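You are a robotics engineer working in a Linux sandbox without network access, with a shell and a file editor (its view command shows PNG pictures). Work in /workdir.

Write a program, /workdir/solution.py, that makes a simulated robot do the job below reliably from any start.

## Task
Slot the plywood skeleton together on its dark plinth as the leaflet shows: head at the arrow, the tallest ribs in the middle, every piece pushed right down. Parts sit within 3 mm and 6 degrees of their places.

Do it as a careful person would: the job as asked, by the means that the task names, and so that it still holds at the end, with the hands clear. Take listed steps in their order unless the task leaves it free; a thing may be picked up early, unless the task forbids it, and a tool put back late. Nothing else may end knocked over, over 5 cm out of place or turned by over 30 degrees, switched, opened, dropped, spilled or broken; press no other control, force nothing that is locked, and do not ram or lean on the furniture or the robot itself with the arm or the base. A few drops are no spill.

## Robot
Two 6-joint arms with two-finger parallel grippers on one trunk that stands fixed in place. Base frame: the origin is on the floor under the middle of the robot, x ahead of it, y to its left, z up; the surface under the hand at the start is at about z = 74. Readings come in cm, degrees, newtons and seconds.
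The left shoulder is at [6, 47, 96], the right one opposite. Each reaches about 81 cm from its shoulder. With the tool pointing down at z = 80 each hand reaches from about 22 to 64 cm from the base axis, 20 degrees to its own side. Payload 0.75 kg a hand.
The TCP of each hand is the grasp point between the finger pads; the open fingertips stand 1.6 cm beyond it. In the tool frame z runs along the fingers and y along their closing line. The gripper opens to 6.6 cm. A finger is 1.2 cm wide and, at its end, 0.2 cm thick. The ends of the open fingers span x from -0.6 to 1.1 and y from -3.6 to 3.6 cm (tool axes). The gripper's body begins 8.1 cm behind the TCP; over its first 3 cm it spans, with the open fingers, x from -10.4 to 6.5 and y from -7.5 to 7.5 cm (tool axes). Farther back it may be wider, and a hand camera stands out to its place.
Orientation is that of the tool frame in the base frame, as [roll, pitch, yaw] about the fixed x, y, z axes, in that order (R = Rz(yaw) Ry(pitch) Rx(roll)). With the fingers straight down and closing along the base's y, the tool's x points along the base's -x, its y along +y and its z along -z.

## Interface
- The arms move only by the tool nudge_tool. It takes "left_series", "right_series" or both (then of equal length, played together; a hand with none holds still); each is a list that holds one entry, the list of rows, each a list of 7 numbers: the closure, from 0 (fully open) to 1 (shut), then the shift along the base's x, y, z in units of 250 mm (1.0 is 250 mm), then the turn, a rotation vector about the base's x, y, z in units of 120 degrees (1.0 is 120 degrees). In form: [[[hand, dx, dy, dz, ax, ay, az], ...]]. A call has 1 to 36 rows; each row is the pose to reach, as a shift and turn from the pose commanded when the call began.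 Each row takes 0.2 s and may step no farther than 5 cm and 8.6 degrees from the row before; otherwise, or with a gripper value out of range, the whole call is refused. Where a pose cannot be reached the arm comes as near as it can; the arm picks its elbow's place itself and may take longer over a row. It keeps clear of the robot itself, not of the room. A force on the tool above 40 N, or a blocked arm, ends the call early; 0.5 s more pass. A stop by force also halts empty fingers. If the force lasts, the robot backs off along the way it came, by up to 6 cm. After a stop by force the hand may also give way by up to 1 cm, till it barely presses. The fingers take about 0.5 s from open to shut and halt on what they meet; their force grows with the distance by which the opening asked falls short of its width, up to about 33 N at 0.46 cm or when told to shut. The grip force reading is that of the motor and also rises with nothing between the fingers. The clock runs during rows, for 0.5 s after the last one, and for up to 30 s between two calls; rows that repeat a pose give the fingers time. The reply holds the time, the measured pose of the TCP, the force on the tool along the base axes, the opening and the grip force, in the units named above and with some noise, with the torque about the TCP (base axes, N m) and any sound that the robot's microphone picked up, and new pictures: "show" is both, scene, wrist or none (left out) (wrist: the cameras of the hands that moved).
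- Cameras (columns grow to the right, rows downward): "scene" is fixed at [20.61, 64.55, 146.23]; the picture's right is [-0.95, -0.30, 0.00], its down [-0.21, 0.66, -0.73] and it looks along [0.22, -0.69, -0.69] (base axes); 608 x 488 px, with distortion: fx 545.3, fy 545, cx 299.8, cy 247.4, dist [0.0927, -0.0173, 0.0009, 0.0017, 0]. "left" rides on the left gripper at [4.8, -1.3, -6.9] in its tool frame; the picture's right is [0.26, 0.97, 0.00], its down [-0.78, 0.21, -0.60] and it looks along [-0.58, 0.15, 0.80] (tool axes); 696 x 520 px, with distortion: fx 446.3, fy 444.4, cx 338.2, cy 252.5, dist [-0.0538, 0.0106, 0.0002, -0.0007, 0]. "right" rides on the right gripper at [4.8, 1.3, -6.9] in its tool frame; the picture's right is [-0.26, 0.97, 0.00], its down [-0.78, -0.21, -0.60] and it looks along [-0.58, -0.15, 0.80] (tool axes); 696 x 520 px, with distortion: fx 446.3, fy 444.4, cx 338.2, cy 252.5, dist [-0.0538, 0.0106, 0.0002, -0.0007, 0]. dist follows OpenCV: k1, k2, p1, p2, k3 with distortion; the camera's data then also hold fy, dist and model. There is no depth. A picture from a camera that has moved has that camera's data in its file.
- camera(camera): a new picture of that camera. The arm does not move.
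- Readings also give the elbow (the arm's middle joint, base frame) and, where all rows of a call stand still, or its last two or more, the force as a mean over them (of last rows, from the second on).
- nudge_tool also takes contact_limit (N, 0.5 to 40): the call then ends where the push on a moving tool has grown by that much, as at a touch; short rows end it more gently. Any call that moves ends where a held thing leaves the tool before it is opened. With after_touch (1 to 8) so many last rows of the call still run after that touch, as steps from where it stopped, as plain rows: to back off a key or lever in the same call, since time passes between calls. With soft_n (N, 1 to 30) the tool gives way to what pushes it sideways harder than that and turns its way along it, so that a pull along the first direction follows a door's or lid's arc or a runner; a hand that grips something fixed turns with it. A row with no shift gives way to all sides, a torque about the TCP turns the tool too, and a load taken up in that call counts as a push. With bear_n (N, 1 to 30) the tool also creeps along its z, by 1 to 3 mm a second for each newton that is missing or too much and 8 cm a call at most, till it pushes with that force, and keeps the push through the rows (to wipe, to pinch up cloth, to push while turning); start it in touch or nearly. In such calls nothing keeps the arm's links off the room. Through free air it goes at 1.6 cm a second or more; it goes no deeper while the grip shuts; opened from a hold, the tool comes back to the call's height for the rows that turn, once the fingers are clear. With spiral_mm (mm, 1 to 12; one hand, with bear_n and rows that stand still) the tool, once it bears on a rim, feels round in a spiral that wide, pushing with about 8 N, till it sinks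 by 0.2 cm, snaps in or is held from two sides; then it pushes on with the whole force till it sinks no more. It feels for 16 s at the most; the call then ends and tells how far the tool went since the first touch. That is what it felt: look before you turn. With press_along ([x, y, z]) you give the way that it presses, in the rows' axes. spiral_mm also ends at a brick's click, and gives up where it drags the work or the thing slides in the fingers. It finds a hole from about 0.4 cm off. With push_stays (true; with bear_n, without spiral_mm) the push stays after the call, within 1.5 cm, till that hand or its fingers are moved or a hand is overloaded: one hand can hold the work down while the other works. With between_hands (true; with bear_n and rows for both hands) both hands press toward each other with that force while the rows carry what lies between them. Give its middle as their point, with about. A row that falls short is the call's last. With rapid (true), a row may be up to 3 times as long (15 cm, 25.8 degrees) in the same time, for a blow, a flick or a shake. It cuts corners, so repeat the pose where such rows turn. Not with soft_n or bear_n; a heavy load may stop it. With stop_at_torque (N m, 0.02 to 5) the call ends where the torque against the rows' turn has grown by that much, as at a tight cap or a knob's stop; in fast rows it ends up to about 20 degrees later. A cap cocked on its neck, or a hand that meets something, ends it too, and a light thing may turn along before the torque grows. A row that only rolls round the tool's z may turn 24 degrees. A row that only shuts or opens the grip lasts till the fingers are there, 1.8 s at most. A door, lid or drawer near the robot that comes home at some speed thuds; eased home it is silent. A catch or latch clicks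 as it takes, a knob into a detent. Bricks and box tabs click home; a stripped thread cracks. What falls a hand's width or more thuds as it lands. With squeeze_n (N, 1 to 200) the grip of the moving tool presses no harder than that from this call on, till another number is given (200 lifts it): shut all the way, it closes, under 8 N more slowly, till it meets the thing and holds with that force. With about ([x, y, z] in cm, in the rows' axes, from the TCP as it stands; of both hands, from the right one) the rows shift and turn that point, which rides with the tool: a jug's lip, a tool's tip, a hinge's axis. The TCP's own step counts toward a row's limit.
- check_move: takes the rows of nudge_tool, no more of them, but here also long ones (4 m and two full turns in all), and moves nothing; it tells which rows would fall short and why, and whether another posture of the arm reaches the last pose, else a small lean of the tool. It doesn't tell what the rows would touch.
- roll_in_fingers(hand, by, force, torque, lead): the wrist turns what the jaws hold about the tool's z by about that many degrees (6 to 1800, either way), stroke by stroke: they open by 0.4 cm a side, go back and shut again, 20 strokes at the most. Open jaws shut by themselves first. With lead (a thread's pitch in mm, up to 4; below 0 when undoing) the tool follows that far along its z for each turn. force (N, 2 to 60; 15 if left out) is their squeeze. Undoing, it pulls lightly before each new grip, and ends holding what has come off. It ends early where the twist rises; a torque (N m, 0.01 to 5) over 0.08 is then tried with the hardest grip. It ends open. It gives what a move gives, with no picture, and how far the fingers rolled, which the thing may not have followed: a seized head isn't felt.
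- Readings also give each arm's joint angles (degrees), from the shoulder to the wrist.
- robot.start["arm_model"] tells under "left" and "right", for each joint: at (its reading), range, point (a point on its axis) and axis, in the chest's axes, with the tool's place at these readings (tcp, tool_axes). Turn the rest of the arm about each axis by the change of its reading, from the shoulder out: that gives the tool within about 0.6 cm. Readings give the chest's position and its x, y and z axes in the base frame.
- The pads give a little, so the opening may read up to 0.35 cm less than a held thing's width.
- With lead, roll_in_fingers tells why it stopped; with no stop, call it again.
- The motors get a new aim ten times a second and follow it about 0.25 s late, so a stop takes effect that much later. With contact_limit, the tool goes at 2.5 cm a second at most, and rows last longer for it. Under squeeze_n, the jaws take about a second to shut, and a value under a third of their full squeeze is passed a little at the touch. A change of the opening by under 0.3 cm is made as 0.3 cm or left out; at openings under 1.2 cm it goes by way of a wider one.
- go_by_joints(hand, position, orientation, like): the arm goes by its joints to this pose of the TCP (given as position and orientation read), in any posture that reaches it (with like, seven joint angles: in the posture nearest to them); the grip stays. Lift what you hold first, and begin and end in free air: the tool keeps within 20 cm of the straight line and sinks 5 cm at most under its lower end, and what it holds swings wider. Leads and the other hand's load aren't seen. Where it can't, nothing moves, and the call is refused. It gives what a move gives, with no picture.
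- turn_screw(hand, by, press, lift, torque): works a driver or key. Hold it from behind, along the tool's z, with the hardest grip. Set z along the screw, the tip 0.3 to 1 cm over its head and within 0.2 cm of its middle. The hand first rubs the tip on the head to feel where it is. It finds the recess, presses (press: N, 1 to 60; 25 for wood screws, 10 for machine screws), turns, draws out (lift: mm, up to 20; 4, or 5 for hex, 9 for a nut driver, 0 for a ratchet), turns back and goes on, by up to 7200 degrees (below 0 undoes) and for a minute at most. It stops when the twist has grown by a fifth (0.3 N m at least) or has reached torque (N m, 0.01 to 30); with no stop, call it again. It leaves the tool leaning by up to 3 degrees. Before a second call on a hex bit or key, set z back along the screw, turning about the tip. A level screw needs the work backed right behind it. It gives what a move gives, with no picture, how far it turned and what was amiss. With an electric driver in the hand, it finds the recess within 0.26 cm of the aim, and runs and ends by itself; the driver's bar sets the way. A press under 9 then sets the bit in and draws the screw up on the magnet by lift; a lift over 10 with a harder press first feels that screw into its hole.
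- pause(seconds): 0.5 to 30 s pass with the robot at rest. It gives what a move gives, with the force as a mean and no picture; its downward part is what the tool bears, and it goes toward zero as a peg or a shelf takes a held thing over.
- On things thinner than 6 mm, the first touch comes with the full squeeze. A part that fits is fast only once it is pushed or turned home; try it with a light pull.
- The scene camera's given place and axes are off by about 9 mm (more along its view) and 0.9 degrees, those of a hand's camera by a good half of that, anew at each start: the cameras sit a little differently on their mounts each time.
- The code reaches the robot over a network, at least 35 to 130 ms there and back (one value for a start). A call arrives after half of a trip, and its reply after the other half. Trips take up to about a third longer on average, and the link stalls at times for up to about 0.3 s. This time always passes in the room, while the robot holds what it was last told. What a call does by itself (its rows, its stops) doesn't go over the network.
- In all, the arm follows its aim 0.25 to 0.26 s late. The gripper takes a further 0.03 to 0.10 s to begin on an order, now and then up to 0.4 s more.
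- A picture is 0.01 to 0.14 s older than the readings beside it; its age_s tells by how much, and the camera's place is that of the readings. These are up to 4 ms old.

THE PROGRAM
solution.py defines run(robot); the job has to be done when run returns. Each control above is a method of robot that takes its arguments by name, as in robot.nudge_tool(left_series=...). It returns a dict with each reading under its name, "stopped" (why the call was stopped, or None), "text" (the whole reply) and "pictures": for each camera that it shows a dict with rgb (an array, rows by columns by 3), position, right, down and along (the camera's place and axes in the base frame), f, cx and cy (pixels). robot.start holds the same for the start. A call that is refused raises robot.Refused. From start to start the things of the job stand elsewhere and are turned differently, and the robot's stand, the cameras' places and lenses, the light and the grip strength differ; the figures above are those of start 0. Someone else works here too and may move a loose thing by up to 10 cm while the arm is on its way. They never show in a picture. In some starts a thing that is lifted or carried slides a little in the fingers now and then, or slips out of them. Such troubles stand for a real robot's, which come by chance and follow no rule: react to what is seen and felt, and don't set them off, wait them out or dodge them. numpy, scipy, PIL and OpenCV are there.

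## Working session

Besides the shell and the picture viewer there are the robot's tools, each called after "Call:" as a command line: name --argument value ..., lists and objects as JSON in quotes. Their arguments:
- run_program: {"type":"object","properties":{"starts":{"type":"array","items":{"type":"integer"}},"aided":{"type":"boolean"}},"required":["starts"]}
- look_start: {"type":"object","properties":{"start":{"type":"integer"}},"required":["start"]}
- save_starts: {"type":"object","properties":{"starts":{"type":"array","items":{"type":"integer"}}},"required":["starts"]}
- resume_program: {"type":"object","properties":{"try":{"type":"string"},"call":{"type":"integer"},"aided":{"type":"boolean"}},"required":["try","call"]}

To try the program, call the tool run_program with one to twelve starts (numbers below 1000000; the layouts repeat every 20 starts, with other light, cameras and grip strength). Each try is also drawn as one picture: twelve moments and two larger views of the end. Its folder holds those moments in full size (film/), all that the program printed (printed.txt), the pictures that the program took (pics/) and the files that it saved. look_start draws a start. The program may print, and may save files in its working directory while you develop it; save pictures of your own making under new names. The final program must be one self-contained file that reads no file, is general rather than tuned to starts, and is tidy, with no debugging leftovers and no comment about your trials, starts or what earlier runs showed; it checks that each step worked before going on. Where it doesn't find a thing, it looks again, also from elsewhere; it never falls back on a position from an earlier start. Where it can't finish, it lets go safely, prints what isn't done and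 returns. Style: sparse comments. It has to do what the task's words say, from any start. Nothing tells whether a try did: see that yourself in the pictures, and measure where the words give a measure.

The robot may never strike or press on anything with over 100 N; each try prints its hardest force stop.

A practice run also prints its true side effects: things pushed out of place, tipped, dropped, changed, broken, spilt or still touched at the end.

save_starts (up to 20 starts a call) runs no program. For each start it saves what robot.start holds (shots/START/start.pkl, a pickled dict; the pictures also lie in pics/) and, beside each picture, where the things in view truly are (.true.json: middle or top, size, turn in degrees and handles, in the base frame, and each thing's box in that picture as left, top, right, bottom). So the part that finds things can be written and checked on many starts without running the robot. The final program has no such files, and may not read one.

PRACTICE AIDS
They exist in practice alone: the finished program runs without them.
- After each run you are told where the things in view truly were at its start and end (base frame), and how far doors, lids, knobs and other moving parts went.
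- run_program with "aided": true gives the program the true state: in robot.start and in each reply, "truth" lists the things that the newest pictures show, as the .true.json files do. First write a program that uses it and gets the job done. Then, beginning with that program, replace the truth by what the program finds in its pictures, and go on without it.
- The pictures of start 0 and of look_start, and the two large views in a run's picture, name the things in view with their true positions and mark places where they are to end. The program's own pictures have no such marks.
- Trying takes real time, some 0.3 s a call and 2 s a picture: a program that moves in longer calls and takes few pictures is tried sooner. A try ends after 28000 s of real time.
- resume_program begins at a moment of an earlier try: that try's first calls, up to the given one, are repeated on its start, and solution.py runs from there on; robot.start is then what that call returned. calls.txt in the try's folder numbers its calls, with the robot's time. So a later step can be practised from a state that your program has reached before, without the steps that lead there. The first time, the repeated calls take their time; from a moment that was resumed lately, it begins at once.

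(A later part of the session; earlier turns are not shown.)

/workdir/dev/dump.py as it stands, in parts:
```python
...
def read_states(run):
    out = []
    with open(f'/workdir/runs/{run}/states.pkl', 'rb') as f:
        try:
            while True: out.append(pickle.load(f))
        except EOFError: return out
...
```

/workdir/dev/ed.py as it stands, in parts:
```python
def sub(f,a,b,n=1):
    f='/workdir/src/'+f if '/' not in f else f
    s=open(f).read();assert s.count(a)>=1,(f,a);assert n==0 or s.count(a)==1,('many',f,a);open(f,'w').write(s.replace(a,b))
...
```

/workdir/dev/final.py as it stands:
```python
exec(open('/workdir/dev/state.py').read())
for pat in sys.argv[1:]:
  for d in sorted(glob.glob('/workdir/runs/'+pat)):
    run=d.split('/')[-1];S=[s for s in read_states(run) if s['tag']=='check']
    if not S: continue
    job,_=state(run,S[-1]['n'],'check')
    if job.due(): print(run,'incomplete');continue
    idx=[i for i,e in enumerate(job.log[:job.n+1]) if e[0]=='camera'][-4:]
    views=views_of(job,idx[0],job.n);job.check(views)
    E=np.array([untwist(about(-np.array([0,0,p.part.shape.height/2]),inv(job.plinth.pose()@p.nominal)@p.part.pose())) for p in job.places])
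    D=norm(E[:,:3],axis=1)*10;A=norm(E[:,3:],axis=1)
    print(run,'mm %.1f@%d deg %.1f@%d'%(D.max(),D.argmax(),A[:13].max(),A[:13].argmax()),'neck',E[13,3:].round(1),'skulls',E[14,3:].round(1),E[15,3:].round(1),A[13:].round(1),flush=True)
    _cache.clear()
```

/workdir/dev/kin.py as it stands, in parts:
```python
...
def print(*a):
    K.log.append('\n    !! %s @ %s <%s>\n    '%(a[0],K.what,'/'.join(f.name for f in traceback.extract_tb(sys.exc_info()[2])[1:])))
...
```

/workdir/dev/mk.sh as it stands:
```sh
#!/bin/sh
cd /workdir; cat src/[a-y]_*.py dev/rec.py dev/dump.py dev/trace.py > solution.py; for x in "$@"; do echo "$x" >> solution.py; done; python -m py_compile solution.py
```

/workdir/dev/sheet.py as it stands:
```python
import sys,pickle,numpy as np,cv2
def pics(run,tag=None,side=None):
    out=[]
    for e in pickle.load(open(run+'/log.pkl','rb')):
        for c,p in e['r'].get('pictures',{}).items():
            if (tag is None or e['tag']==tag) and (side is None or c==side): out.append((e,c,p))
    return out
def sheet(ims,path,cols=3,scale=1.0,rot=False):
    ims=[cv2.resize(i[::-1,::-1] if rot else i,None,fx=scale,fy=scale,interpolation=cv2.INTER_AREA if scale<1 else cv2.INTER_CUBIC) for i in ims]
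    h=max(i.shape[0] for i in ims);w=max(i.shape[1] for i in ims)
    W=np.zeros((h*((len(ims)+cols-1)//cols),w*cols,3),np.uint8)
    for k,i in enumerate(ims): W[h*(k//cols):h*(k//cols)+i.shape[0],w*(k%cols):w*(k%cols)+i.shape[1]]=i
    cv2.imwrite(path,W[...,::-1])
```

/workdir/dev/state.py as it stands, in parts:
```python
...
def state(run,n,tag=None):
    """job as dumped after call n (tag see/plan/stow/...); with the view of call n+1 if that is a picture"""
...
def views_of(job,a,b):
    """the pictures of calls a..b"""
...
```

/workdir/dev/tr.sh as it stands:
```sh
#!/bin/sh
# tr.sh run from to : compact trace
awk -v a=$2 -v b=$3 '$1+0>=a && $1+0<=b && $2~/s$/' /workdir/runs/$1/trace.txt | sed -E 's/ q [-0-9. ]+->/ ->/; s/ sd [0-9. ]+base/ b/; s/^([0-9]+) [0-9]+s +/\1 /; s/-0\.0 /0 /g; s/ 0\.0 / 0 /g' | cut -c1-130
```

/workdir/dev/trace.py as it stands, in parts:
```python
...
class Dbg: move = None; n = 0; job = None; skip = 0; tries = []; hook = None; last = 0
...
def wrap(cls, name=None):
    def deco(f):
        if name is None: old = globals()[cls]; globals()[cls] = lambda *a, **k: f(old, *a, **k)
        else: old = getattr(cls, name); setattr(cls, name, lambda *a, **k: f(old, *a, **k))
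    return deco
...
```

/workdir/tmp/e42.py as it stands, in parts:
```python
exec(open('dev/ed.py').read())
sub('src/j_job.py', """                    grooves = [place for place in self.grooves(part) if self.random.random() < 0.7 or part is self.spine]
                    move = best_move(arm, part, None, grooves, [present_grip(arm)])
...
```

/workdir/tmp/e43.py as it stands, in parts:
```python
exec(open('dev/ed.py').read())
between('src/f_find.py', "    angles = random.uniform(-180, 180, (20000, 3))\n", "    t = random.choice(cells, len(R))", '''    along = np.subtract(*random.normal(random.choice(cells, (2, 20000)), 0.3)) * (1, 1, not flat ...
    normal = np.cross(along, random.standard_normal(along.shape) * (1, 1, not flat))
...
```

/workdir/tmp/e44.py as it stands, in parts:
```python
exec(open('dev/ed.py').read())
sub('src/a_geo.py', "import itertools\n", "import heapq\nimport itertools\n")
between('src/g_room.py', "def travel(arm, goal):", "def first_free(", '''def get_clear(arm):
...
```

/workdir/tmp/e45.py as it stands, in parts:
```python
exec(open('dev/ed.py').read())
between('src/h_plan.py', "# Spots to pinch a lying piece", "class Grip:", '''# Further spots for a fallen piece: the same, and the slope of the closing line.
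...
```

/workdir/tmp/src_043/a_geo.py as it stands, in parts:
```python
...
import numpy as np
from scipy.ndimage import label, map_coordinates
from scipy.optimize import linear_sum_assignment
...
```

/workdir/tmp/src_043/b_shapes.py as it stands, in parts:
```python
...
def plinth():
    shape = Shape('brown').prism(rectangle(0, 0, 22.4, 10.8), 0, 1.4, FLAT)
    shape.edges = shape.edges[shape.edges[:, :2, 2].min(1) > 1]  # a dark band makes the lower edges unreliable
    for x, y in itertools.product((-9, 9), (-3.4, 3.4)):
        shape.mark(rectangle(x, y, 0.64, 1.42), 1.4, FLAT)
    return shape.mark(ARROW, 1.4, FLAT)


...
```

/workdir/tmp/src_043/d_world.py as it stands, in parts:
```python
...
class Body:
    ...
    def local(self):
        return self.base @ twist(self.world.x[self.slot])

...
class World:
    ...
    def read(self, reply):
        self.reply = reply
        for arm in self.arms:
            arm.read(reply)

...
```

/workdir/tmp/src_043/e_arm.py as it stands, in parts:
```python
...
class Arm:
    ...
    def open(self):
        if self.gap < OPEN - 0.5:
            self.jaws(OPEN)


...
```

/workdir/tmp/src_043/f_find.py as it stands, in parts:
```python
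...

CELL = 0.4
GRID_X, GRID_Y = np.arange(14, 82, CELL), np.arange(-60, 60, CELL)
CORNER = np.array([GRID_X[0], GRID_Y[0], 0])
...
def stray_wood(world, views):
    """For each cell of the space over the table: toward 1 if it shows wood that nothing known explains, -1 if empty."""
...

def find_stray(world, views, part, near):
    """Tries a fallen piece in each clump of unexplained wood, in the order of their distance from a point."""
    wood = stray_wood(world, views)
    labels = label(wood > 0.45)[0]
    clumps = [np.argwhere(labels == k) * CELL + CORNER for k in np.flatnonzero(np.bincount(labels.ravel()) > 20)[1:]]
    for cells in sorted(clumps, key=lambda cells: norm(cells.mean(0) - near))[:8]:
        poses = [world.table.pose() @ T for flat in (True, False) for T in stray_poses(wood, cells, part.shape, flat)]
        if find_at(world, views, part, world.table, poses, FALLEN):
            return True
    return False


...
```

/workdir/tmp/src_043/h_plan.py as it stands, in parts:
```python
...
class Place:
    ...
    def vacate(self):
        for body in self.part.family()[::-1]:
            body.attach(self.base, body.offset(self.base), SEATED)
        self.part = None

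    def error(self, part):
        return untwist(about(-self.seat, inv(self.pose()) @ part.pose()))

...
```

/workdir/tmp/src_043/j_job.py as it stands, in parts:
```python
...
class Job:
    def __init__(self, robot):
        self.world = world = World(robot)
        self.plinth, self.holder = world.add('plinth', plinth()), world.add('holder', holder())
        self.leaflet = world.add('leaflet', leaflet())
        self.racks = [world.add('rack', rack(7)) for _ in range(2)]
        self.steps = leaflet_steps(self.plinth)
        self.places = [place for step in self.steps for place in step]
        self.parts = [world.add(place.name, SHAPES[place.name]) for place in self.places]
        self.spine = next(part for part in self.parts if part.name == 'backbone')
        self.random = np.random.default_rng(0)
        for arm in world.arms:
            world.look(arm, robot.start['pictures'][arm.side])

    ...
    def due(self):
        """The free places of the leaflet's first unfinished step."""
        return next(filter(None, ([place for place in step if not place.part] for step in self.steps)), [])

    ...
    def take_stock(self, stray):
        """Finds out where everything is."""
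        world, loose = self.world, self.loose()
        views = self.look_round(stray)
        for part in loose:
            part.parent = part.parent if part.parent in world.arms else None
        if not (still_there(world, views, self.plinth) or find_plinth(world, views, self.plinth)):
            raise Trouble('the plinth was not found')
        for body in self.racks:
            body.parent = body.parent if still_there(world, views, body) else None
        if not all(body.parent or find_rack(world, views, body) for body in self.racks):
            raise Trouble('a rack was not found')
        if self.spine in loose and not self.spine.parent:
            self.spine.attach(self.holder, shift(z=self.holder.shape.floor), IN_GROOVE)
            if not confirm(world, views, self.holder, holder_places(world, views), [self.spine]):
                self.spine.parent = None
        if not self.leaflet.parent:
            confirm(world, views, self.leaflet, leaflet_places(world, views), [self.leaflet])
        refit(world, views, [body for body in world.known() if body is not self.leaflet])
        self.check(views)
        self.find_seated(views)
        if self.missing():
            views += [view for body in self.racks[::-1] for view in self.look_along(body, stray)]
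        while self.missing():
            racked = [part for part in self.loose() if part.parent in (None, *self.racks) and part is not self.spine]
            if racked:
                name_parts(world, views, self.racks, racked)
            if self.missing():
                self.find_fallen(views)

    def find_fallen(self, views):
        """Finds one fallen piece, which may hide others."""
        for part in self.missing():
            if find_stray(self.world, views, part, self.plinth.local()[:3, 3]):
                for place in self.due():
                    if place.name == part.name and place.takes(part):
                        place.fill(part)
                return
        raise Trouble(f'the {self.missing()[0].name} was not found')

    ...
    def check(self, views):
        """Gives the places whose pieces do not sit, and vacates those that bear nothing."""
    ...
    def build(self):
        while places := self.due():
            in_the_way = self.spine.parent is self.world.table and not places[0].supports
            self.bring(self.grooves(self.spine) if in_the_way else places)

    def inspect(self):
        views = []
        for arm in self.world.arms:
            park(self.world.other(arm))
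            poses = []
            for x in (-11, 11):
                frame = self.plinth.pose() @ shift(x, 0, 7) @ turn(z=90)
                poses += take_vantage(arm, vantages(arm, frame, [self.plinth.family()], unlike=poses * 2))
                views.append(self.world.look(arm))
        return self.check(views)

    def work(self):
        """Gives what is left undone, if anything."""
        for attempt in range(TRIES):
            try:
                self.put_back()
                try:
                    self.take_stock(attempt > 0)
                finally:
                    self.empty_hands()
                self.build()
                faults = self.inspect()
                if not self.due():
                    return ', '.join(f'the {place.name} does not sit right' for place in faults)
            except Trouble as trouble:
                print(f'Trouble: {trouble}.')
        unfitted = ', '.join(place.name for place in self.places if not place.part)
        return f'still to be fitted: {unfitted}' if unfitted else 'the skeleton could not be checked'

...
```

```bash
cd /workdir; cat > tmp/e1.py <<'EOF'
exec(open('dev/ed.py').read())
sub('src/f_find.py','''def find_stray(world, views, part, near):
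    """Tries a fallen piece in each clump of unexplained wood, in the order of their distance from a point."""
    wood = stray_wood(world, views)
    labels = label(wood > 0.45)[0]
    clumps = [np.argwhere(labels == k) * CELL + CORNER for k in np.flatnonzero(np.bincount(labels.ravel()) > 20)[1:]]
''','''def find_stray(world, views, part, near, clutter):
    """Tries a fallen piece in each new clump of unexplained wood, in the order of their distance from a point."""
    wood = stray_wood(world, views)
    labels = label(wood > WOODEN)[0]
    masks = (labels == k for k in np.flatnonzero(np.bincount(labels.ravel()) > 20)[1:])
    clumps = [np.argwhere(mask) * CELL + CORNER for mask in masks if np.mean(clutter & mask, where=mask) < 0.3]
''')
sub('src/f_find.py','CELL = 0.4\n','CELL, WOODEN = 0.4, 0.45\n')
sub('src/j_job.py','''        self.random = np.random.default_rng(0)
''','''        self.random, self.clutter = np.random.default_rng(0), False
''')
sub('src/j_job.py','''                self.find_fallen(views)

''','''                self.find_fallen(views)
        if self.clutter is False:
            self.clutter = stray_wood(world, views) > WOODEN

''')
sub('src/j_job.py','self.plinth.local()[:3, 3]):','self.plinth.local()[:3, 3], self.clutter):')
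sub('src/j_job.py','''        return self.check(views)

''','''        return self.check(views)

    def finish(self):
        """Builds and inspects. A skull half nods in its slot, so one that also leans sideways is set in anew."""
        for again in (True, True, False):
            self.build()
            faults = self.inspect()
            leaning = [place for place in self.steps[-1] if place.part and abs(place.error(place.part)[3]) > 2.9]
            if self.due() or not (leaning and again):
                return faults + leaning
            leaning[-1].vacate()

''')
sub('src/j_job.py','''                self.build()
                faults = self.inspect()
                if not''','''                faults = self.finish()
                if not''')
EOF
python tmp/e1.py; python tmp/unused.py; grep -nE '^.{121,}$' src/*.py; cat dev/dump.py; cat dev/state.py; python - <<'EOF'
exec(open('/workdir/dev/state.py').read())
print([(s['n'],s['tag']) for s in read_states('041_start13') if s['tag']!='see'][-6:])
EOF
```

```text
unused __init__
unused _
always passed vantages unlike
always passed above aside
always passed above lean

ARMSTATE = ('aim', 'aim_doubt', 'opening', 'mount_found', 'q')
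def _every(job): w = job.world; return w.bodies + [w.table] + w.arms + [a.camera for a in w.arms]
def _dump(job, f, tag):
    w = job.world; every = _every(job); m = Dbg.move
    pickle.dump(dict(n=len(w.robot.log) - 1, tag=tag, x=w.x, P=w.P if tag != 'see' else w.P.astype(np.float32),
                     links=[(None if b.parent is None else every.index(b.parent), b.base, len(getattr(b.shape, 'grooves', []))) for b in w.bodies],
                     seated=[None if p.part is None else w.bodies.index(p.part) for p in job.places], arms=[{k: getattr(a, k) for k in ARMSTATE} for a in w.arms],
                     move=m and (w.bodies.index(m.part), m.arm.side)), f); f.flush()
def read_states(run):
    out = []
    with open(f'/workdir/runs/{run}/states.pkl', 'rb') as f:
        try:
            while True: out.append(pickle.load(f))
        except EOFError: return out
def _restore(job, S, reply):
    w = job.world; every = _every(job)
    for b, (par, base, g) in zip(w.bodies, S['links']):
        b.parent, b.base = None if par is None else every[par], base
        if b.name == 'rack': b.shape = rack(g)
    for a, d in zip(w.arms, S['arms']): a.__dict__.update(d)
    w.read(reply)
    w.x = S['x'].copy(); P = S['P'].astype(float); e, V = np.linalg.eigh((P + P.T) / 2); w.P = (V * np.maximum(e, 0)) @ V.T
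    for p, i in zip(job.places, S['seated']): p.part = None if i is None else w.bodies[i]
    job.held = S['move'] and w.bodies[S['move'][0]]
exec(open('/workdir/dev/lib.py').read(),globals())
exec(open('/workdir/dev/dump.py').read(),globals())
_cache={}
def state(run,n,tag=None):
    """job as dumped after call n (tag see/plan/stow/...); with the view of call n+1 if that is a picture"""
    if run not in _cache: _cache[run]=read_log(f'/workdir/runs/{run}/log.pkl'),read_states(run)
    log,S=_cache[run];S=[s for s in S if s['n']<=n and tag in (None,s['tag'])][-1];n=S['n']
    class Rb: start=_unpack(log[0][2])
    job=Job(Rb);w=job.world;job.log=log;job.n=n
    _restore(job,S,next(e[2] for e in log[n::-1] if 'left_position' in e[2]))
    if n+1<len(log) and log[n+1][0]=='camera':
        side=log[n+1][1]['camera'];return job,w.look(w.arms[side=='right'],_unpack(log[n+1][2])['pictures'][side])
    return job,None
def views_of(job,a,b):
    """the pictures of calls a..b"""
    w=job.world;out=[];now=w.reply
    for i in range(a,min(b+1,len(job.log))):
        if job.log[i][0]=='camera':
            w.read(next(e[2] for e in job.log[i::-1] if 'left_position' in e[2]));side=job.log[i][1]['camera']
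            out.append(w.look(w.arms[side=='right'],_unpack(job.log[i][2])['pictures'][side]));out[-1].n=i
    w.read(now);return out
[(571, 'plan'), (636, 'plan'), (677, 'plan'), (715, 'plan'), (818, 'check'), (818, 'stow')]
```

```bash
cd /workdir; grep -n "STOCK\|find_stray\|PRINT\|racks" runs/044_start0/trace.txt | head -20; cat dev/lib.py | head -20
```

```text
2:0 0s STOCK
4:40 96s  racks ['pnAtCBs+', 'pDBCs+DtA'] [np.float64(0.9849624060150376), np.float64(0.9852941176470589)]
11:48 132s PRINT TESTDROP pair of legs 34 -10 78
12:51 135s PRINT Trouble: test drop stayed in the fingers.
60:74 163s STOCK
62:115 254s  racks ['pnAtCBs+', 'pDBCs+DtA'] [np.float64(0.9849624060150376), np.float64(0.9852941176470589)]
134:210 428s PRINT TESTDROP tallest rib 41 -11 86
135:213 431s PRINT Trouble: the tallest rib slipped out of the fingers.
168:214 432s STOCK
172:255 517s  find_stray tallest rib True 55.01 53.51 74.48 n 0.68 -0.01 0.73 up 0.17 -0.97 -0.17
173:255 517s  racks ['ntCBs+', 'DBCs+DtA'] [np.float64(0.9849624060150376), np.float64(0.9852941176470589)]
177:258 559s PRINT Trouble: the tallest rib is not where it was.
204:258 559s STOCK
207:298 646s  find_stray tallest rib False 
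209:298 646s PRINT Trouble: the tallest rib was not found.
218:    Dbg.move = None; _dump(job, _sf, 'stock'); note('STOCK'); old(job, stray)
226:298 646s STOCK
230:336 759s  find_stray tallest rib True 53.36 47.39 75.61 n 0.68 -0.01 0.74 up -0.03 -1.00 0.02
231:336 759s  racks ['ntCBs+', 'DBCs+DtA'] [np.float64(0.9849624060150376), np.float64(0.9852941176470589)]
234:337 794s PRINT Trouble: the left arm finds no room there.
import glob,pickle,sys,time
exec(''.join(open(f).read() for f in sorted(glob.glob('/workdir/src/[a-y]_*.py'))),globals())
sys.path.insert(0,'/workdir/dev')
from sheet import sheet
np.set_printoptions(precision=2,suppress=True,linewidth=170)
def overlay(world,view,scale=1.0,crop=None,bodies=None,gamma=.75):
    scene=world.known();world.draw(view,scene);C=inv(view.arm.camera.pose())
    im=cv2.resize((255*(view.rgb/255.)**gamma).astype(np.uint8),None,fx=scale,fy=scale,interpolation=cv2.INTER_CUBIC if scale>1 else cv2.INTER_AREA);U=[]
    for i,b in enumerate(scene):
        M=C@b.pose();P=view.samples(b.shape,M,i,3/min(scale,1))[0];u=view.pixels(apply(M,P))
        for x,y in np.round((u+.5)*scale-.5).astype(int): im[y,x]=(0,255,255) if b.shape.colour=='wood' else (255,0,255)
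        if crop is not None and b in crop:U.append(u*scale)
    if U and len(np.vstack(U)):
        U=np.vstack(U);a=np.maximum(U.min(0)-30,0).astype(int);b=(U.max(0)+30).astype(int);im=im[a[1]:b[1],a[0]:b[0]]
    return np.ascontiguousarray(im[::-1,::-1])
exec(open('/workdir/dev/rec.py').read(),globals())
def load(run): return [(n,k,_unpack(r)) for n,k,r in read_log(f'/workdir/runs/{run}/log.pkl')]
```

```bash
cd /workdir; cat > tmp/cl.py <<'EOF'
exec(open('dev/state.py').read())
from scipy.ndimage import binary_dilation
run='044_start0'
S=[(s['n'],s['tag']) for s in read_states(run) if s['tag']!='see'];print(S)
job,_=state(run,41,'plan');views=views_of(job,0,40);t=time.time();w0=stray_wood(job.world,views);print(len(views),time.time()-t)
c0=w0>WOODEN;c3=binary_dilation(c0,iterations=3)
def rep(wood,tag):
    labels=label(wood>WOODEN)[0]
    for k in np.flatnonzero(np.bincount(labels.ravel())>20)[1:]:
        m=labels==k;c=np.argwhere(m)*CELL+CORNER;print(tag,m.sum(),c.mean(0).round(0),np.ptp(c,axis=0).round(0),'share %.2f %.2f left %d'%(c0[m].mean(),c3[m].mean(),(m&~c3).sum()))
rep(w0,'first')
for a,b in ((214,255),(298,336)):
    job,_=state(run,b,'name');rep(stray_wood(job.world,views_of(job,a,b)),b)
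EOF
python tmp/cl.py
```

```text
[(0, 'stow'), (0, 'stock'), (22, 'check'), (40, 'name'), (40, 'stow'), (40, 'plan'), (51, 'stow'), (74, 'stock'), (97, 'check'), (115, 'name'), (115, 'stow'), (115, 'plan'), (144, 'plan'), (170, 'plan'), (200, 'plan'), (213, 'stow'), (214, 'stock'), (237, 'check'), (255, 'name'), (255, 'stow'), (255, 'plan'), (258, 'stow'), (258, 'stock'), (280, 'check'), (298, 'name'), (298, 'stow'), (298, 'stock'), (320, 'check'), (336, 'name'), (336, 'stow'), (336, 'plan'), (337, 'stow'), (337, 'stock'), (358, 'check'), (374, 'name'), (374, 'stow'), (374, 'stock'), (396, 'check'), (414, 'name'), (414, 'stow'), (414, 'stock'), (436, 'check'), (454, 'name'), (454, 'stow')]
18 4.890477418899536
first 7401 [30. 47.  7.] [14. 16. 18.] share 1.00 1.00 left 0
first 276 [31. 44. 15.] [5. 5. 4.] share 1.00 1.00 left 0
first 3954 [43. 47.  3.] [10. 18.  8.] share 1.00 1.00 left 0
first 12020 [52. 48.  4.] [16. 20. 11.] share 1.00 1.00 left 0
first 1390 [ 48. -53.  12.] [ 6. 16.  8.] share 1.00 1.00 left 0
first 1290 [ 51. -53.  12.] [ 7. 16.  9.] share 1.00 1.00 left 0
first 329 [ 57. -55.   9.] [ 4. 13.  4.] share 1.00 1.00 left 0
255 1243 [25. 44. 15.] [4. 8. 6.] share 0.46 0.88 left 148
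255 317 [30. 46. 16.] [6. 6. 4.] share 0.10 0.69 left 99
255 329 [ 32. -32.   2.] [6. 1. 4.] share 0.00 0.00 left 329
255 376 [ 32. -28.   5.] [ 5.  1. 10.] share 0.00 0.00 left 376
255 436 [ 32. -25.   5.] [5. 2. 9.] share 0.00 0.00 left 436
255 330 [33. 15.  2.] [6. 1. 4.] share 0.00 0.00 left 330
255 171 [ 33. -21.   2.] [4. 1. 4.] share 0.00 0.00 left 171
255 1541 [33.  6.  5.] [ 7.  8. 11.] share 0.00 0.00 left 1541
255 548 [33. 11.  4.] [6. 2. 9.] share 0.00 0.00 left 548
255 306 [33. 19.  4.] [5. 1. 7.] share 0.00 0.00 left 306
255 525 [33. 26.  6.] [ 5.  2. 12.] share 0.00 0.00 left 525
255 52 [ 33. -40.  17.] [3. 1. 1.] share 0.00 0.00 left 52
255 169 [ 33. -14.   2.] [5. 1. 3.] share 0.00 0.00 left 169
255 201 [33. 22.  2.] [4. 1. 4.] share 0.00 0.00 left 201
255 2149 [34. 49.  1.] [ 5. 11.  4.] share 0.99 1.00 left 0
255 24 [33. 20.  6.] [2. 1. 2.] share 0.00 0.00 left 24
255 27 [38. 40. 16.] [3. 0. 1.] share 0.00 0.00 left 27
255 1726 [44. 48.  1.] [ 6. 14.  5.] share 0.97 1.00 left 0
255 2858 [ 49. -54.  11.] [12. 18.  7.] share 0.46 0.80 left 563
255 27 [46. 54. 10.] [5. 1. 0.] share 0.00 0.00 left 27
255 88 [48. 53. 10.] [7. 7. 1.] share 0.00 0.00 left 88
255 22 [46. 57.  9.] [3. 1. 0.] share 0.00 0.00 left 22
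255 22 [46. 58.  9.] [3. 1. 0.] share 0.00 0.00 left 22
255 21 [50. 56.  9.] [4. 2. 0.] share 0.00 0.00 left 21
255 28 [49. 42. 13.] [3. 1. 0.] share 0.00 0.00 left 28
255 29 [50. 58.  9.] [4. 3. 0.] share 0.00 0.00 left 29
255 4453 [54. 48.  2.] [ 7. 20.  8.] share 0.97 1.00 left 0
255 365 [ 56. -54.  10.] [ 6. 14.  4.] share 0.32 0.91 left 34
255 85 [ 57. -53.  11.] [ 4. 13.  4.] share 0.32 1.00 left 0
255 93 [64. 58.  6.] [2. 5. 4.] share 0.00 0.05 left 88
336 653 [27. 44. 15.] [5. 5. 4.] share 0.72 1.00 left 0
336 25 [26. 39. 17.] [3. 1. 1.] share 0.16 0.60 left 10
336 360 [ 32. -32.   2.] [7. 1. 4.] share 0.00 0.00 left 360
336 448 [ 32. -28.   4.] [ 6.  3. 10.] share 0.00 0.00 left 448
336 300 [33. 15.  2.] [7. 1. 4.] share 0.00 0.00 left 300
336 423 [ 33. -24.   4.] [6. 2. 9.] share 0.00 0.00 left 423
336 1139 [33.  6.  5.] [ 5.  6. 11.] share 0.00 0.00 left 1139
336 541 [33. 11.  5.] [ 5.  2. 10.] share 0.00 0.00 left 541
336 419 [33. 19.  4.] [5. 2. 7.] share 0.00 0.00 left 419
336 513 [33. 26.  6.] [ 5.  2. 12.] share 0.00 0.00 left 513
336 165 [ 33. -21.   2.] [4. 1. 4.] share 0.00 0.00 left 165
336 167 [ 33. -14.   2.] [5. 1. 3.] share 0.00 0.00 left 167
336 213 [33. 22.  2.] [4. 2. 4.] share 0.00 0.00 left 213
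336 2371 [34. 49.  1.] [ 6. 12.  5.] share 0.97 1.00 left 0
336 30 [ 33. -40.  17.] [2. 1. 1.] share 0.00 0.00 left 30
336 1529 [44. 49.  1.] [ 5. 13.  4.] share 0.94 1.00 left 0
336 1270 [ 48. -55.  10.] [ 8. 17.  6.] share 0.40 0.79 left 268
336 1203 [46. 51. 13.] [ 8. 14.  9.] share 0.00 0.00 left 1203
336 482 [ 52. -54.  10.] [ 5. 16.  6.] share 0.66 1.00 left 0
336 4225 [53. 48.  2.] [ 6. 19.  7.] share 0.96 1.00 left 0
336 131 [ 57. -57.   8.] [4. 6. 2.] share 0.56 1.00 left 0
336 22 [ 56. -53.   9.] [3. 2. 0.] share 0.27 1.00 left 0
336 54 [ 58. -56.   9.] [2. 9. 2.] share 0.98 1.00 left 0
336 100 [67. 56. 14.] [16.  7.  6.] share 0.00 0.00 left 100
336 286 [64. 58.  5.] [3. 5. 4.] share 0.00 0.06 left 269
336 198 [75. 55. 15.] [15.  7.  5.] share 0.00 0.00 left 198
```

```bash
cd /workdir; cat > tmp/e2.py <<'EOF'
exec(open('dev/ed.py').read())
sub('src/f_find.py','''    labels = label(wood > WOODEN)[0]
    masks = (labels == k for k in np.flatnonzero(np.bincount(labels.ravel()) > 20)[1:])
    clumps = [np.argwhere(mask) * CELL + CORNER for mask in masks if np.mean(clutter & mask, where=mask) < 0.3]
''','''    labels = label((wood > WOODEN) & np.logical_not(clutter))[0]
    clumps = [np.argwhere(labels == k) * CELL + CORNER for k in np.flatnonzero(np.bincount(labels.ravel()) > 20)[1:]]
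''')
sub('src/j_job.py','''        if self.clutter is False:
            self.clutter = stray_wood(world, views) > WOODEN
''','''        if self.clutter is None:
            self.clutter = binary_dilation(stray_wood(world, views) > WOODEN, iterations=3)
''')
sub('src/j_job.py','np.random.default_rng(0), False','np.random.default_rng(0), None')
sub('src/a_geo.py','import label, map','import binary_dilation, label, map')
EOF
python tmp/e2.py; python -c "
import numpy as np
print((np.ones(3)>0)&np.logical_not(None))"
cat > dev/x_fin.py <<'EOF'
@wrap(Job, '__init__')
def _(old, job, robot):
    old(job, robot); Dbg.skip = 2
EOF
dev/mk.sh "RESUME=('041_start13',818);TRIES=3" "$(cat dev/x_fin.py)"; tail -3 runs/041_start13/calls.txt; sed -n 815,822p runs/041_start13/calls.txt | cut -c1-150; cat dev/rec.py | head -50
```

```text
[ True  True  True]
817 1371.6 s nudge_tool
818 1371.6 s camera
819 1377.7 s nudge_tool
815 1367.0 s nudge_tool
816 1367.1 s camera
817 1371.6 s nudge_tool
818 1371.6 s camera
819 1377.7 s nudge_tool


# ---- dev only
import pickle, time, os, traceback
np.set_printoptions(precision=2, suppress=True, linewidth=170)
def _pack(r):
    r = dict(r)
    r['pictures'] = {k: dict(p, rgb=cv2.imencode('.png', p['rgb'], [cv2.IMWRITE_PNG_COMPRESSION, 1])[1]) for k, p in r.get('pictures', {}).items()}
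    return r
def _unpack(r):
    r = dict(r)
    r['pictures'] = {k: dict(p, rgb=cv2.imdecode(p['rgb'], 1)) for k, p in r.get('pictures', {}).items()}
    return r
def read_log(path):
    out = []
    with open(path, 'rb') as f:
        try:
            while True:
                x = pickle.load(f); out += x if isinstance(x, list) else [x]
        except EOFError: return out
class Log(list):
    def append(s, e):
        if not hasattr(s, 'f'): s.f = open('log.pkl' if os.getcwd() != '/workdir' else os.devnull, 'wb')
        pickle.dump(e, s.f); s.f.flush(); list.append(s, None)
class Recorder:
    def __init__(s, robot, replay=None, upto=None):
        s.robot, s.log, s.old = robot, Log(), []
        s.Refused = getattr(robot, 'Refused', KeyError)
        if replay:
            s.old = read_log(replay)[:None if upto is None else upto + 1]
        s.start = _unpack(s.old[0][2]) if s.old else robot.start
        s.log.append(('start', {}, _pack(s.start)))
    def __getattr__(s, name):
        def call(**kw):
            n = len(s.log)
            if n < len(s.old):
                if s.old[n][0] != name or set(s.old[n][1]) != set(kw): raise SystemExit('replay differs at %d: %s %s' % (n, name, list(kw)))
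                s.log.append(s.old[n]); return _unpack(s.old[n][2])
            if s.robot is None: raise SystemExit('replay ended')
            r = getattr(s.robot, name)(**kw); s.log.append((name, kw, _pack(r))); return r
        return call
    def save(s): pass
```

Call:
resume_program --try "041_start13" --call 818

```text
start 13: the program ran to its end; ended at 1487 s after 58 calls; force stops 0; side effects: none; picture: runs/048_start13/film.png
truly, at the start (base frame, cm): dark plinth middle [48.2, 7.3, 74.7], turned -98.0 degrees; pair of legs middle [32.0, 6.2, 78.0], turned -89.0 degrees; pair of legs middle [32.3, 0.5, 78.0], turned -92.0 degrees; backbone middle [59.3, 7.6, 77.0], turned -92.0 degrees; shortest rib middle [31.6, 24.2, 78.0], turned -89.0 degrees; short rib middle [31.9, -13.9, 78.9], turned -92.0 degrees; tall rib middle [31.8, 13.4, 79.8], turned -89.0 degrees; tallest rib middle [31.4, 31.4, 80.7], turned -89.0 degrees; tallest rib middle [32.1, -6.7, 80.7], turned -92.0 degrees; tall rib middle [31.8, -17.5, 79.8], turned -92.0 degrees; short rib middle [31.7, 17.0, 78.9], turned -89.0 degrees; shortest rib middle [31.9, 9.8, 78.0], turned -89.0 degrees; tail bone middle [31.5, 27.8, 76.5], turned -89.0 degrees; tail bone middle [32.0, -10.3, 76.5], turned -92.0 degrees; neck crosspiece middle [32.2, -3.1, 75.9], turned -92.0 degrees; skull half middle [31.6, 20.6, 76.3], turned 1.0 degrees
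truly, at the end (base frame, cm): dark plinth middle [48.2, 7.3, 74.7], turned -98.0 degrees; pair of legs middle [47.0, -1.6, 78.0], turned -97.0 degrees; pair of legs middle [49.4, 16.2, 78.0], turned -97.0 degrees; backbone middle [48.0, 6.1, 80.8], turned -98.0 degrees; shortest rib middle [47.2, 0.4, 81.5], turned -98.0 degrees; short rib middle [47.5, 2.4, 82.4], turned -98.0 degrees; tall rib middle [48.6, 10.3, 83.3], turned -98.0 degrees; tallest rib middle [48.3, 8.3, 84.2], turned -98.0 degrees; tallest rib middle [48.0, 6.3, 84.2], turned -98.0 degrees; tall rib middle [47.8, 4.3, 83.3], turned -98.0 degrees; short rib middle [48.9, 12.3, 82.4], turned -98.0 degrees; shortest rib middle [49.1, 14.2, 81.5], turned -98.0 degrees; tail bone middle [46.6, -4.2, 81.2], turned -98.0 degrees; tail bone middle [46.3, -6.6, 80.2], turned -98.0 degrees; neck crosspiece middle [50.0, 20.6, 82.6], turned -98.0 degrees; skull half middle [48.8, 22.0, 83.3], turned -98.0 degrees
876 The skeleton is complete.
real 99 cpu 27 s1
```

```bash
cd /workdir; dev/tr.sh 048_start13 0 2000
```

```text
818 STOW
820 vantage yaw 26 dip 58 dist 0 of 21
822 vantage yaw -32 dip 42 dist 0 of 13
825 vantage yaw 36 dip 28 dist 0 of 8
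827 vantage yaw 27 dip 58 dist 0 of 21
828 CHECK faults [] worst 1.0 0.7 0.3 |3.6 5.3 1.3 at [12  7 14 15 15  7]
828 PICK skull half L w0.6(-0.3,2.7)t10 c1.4
830 see l 99968789-9-9--898
835 gap 0.49 0.6 0 0 |0.0 0 0.0
835 PUT plinth -13.4 1.4
836 mv3 lag 0.3 1.0 0.3 -> -0.9 0.1 39.4 |-0.2 -0.2 -0.0
837 vantage yaw 56 dip 28 dist 28 of 11
838 see l 998--------9--XX8 err -0.4 -0.6 39.1 |0.1 -0.6 0 sunk 0.1 b 47.94 6.76 -98.0
839 see r -89-9989-9-8--7X9 err 0 -0.2 38.7 |0 -0.4 0.1 sunk 0.1 b 47.88 6.78 -98.0
840 mv2 lag -0.1 0.7 0.3 -> -0.8 -0.2 28.8 |-0.1 0.2 -0.2
841 see l 988-----------XX8 err -0.9 -0.4 28.6 |-0.1 0.2 -0.3 sunk 0.3 b 47.88 6.77 -97.9
842 see r -89-9999-9-8--889 err -0.7 -0.5 26.8 |-0.3 0.5 -0.1 sunk 0.2 b 47.87 6.76 -97.9
843 mv1 lag 0.5 1.7 -1.9 -> -1.8 0.3 26.1 |-0.1 0.1 -0.1
844 mv1 lag 0.4 0.3 0.6 -> -0.4 0.4 28.6 |0.2 0 -0.1
845 mv4 lag -1.1 1.3 1.0 -> -1.2 -1.2 18.5 |0.2 0.1 0.0
846 see l 987-----------998 err -1.4 -0.6 19.1 |0.4 0.6 -0.1 sunk -0.5 b 47.87 6.77 -97.9
847 see r 979-9999-9-9--889 err -1.4 -0.6 19.2 |0.4 0 -0.2 sunk -0.3 b 47.89 6.77 -97.8
848 mv2 lag -0.1 0.9 0.6 -> -0.9 0.2 17.1 |0.2 0.1 -0.3
850 mv4 lag 0.3 1.1 -0.2 -> -1.2 0.5 7.3 |0.3 0.2 -0.1
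851 see l 986--------9--899 err -0.8 0 8.8 |0.4 0.4 0.1 sunk 0 b 47.90 6.77 -97.9
852 see r 989-9999-9-8--987 err -0.1 0.2 8.0 |0.4 0.2 0.2 sunk 0 b 47.83 6.77 -97.9
853 mv1 lag -0.2 0.2 0.1 -> -0.2 -0.1 5.6 |0.0 0.3 -0.0
854 see l 986--------8--788 err -0.8 -0.1 5.9 |0 0.4 0 sunk -0.2 b 47.82 6.73 -97.9
855 see r 989-9999-9-9--997 err -0.2 0.1 5.4 |-0.2 0.1 -0.1 sunk -0.1 b 47.84 6.77 -98.0
856 mv1 lag 0.5 0.5 -0.7 -> -0.5 0.4 2.8 |-0.1 -0.2 0.1
857 see l 985--------8--788 err -0.8 0 3.9 |0.1 -0.1 0.1 sunk 0.1 b 47.85 6.77 -98.1
858 see r 979-9989-9-9--997 err -0.3 0.2 3.1 |0.1 -0.2 0 sunk 0.1 b 47.86 6.80 -98.0
859 mv1 lag 1.2 -0.6 0 -> 0.4 1.3 1.5 |0.2 -0.2 -0.4
860 see l 986--------9--699 err -0.9 0.2 2.8 |0.1 0.1 -0.3 sunk 0.6 b 47.87 6.79 -98.0
861 see r 989-9999-9-8--797 err -0.2 0.4 1.8 |0.1 0.1 -0.4 sunk 0.6 b 47.80 6.75 -98.0
864 see r 989-9999-9-9--7X7 err -0.3 0.3 0.3 |0.5 -5.5 -0.1 sunk 0.3 b 47.80 6.76 -98.1
867 vantage yaw 26 dip 58 dist 19 of 21
869 vantage yaw -32 dip 42 dist 26 of 15
872 vantage yaw 36 dip 28 dist 24 of 8
874 vantage yaw 27 dip 58 dist 32 of 21
875 CHECK faults [] worst 0.8 0.9 0.4 |2.7 5.6 1.7 at [12 15  3 13 15  7]
875 STOW
876 PRINT The skeleton is complete.
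```

```bash
cd /workdir; python dev/final.py '048*'; rm -rf tmp/src_048; cp -r src tmp/src_048; dev/mk.sh
```

```text
048_start13 mm 1.0@15 deg 1.8@7 neck [-2.7 -0.1  0. ] skulls [ 0.1 -5.5 -0.1] [ 0.4 -5.6 -0.2] [2.7 5.5 5.6]
```

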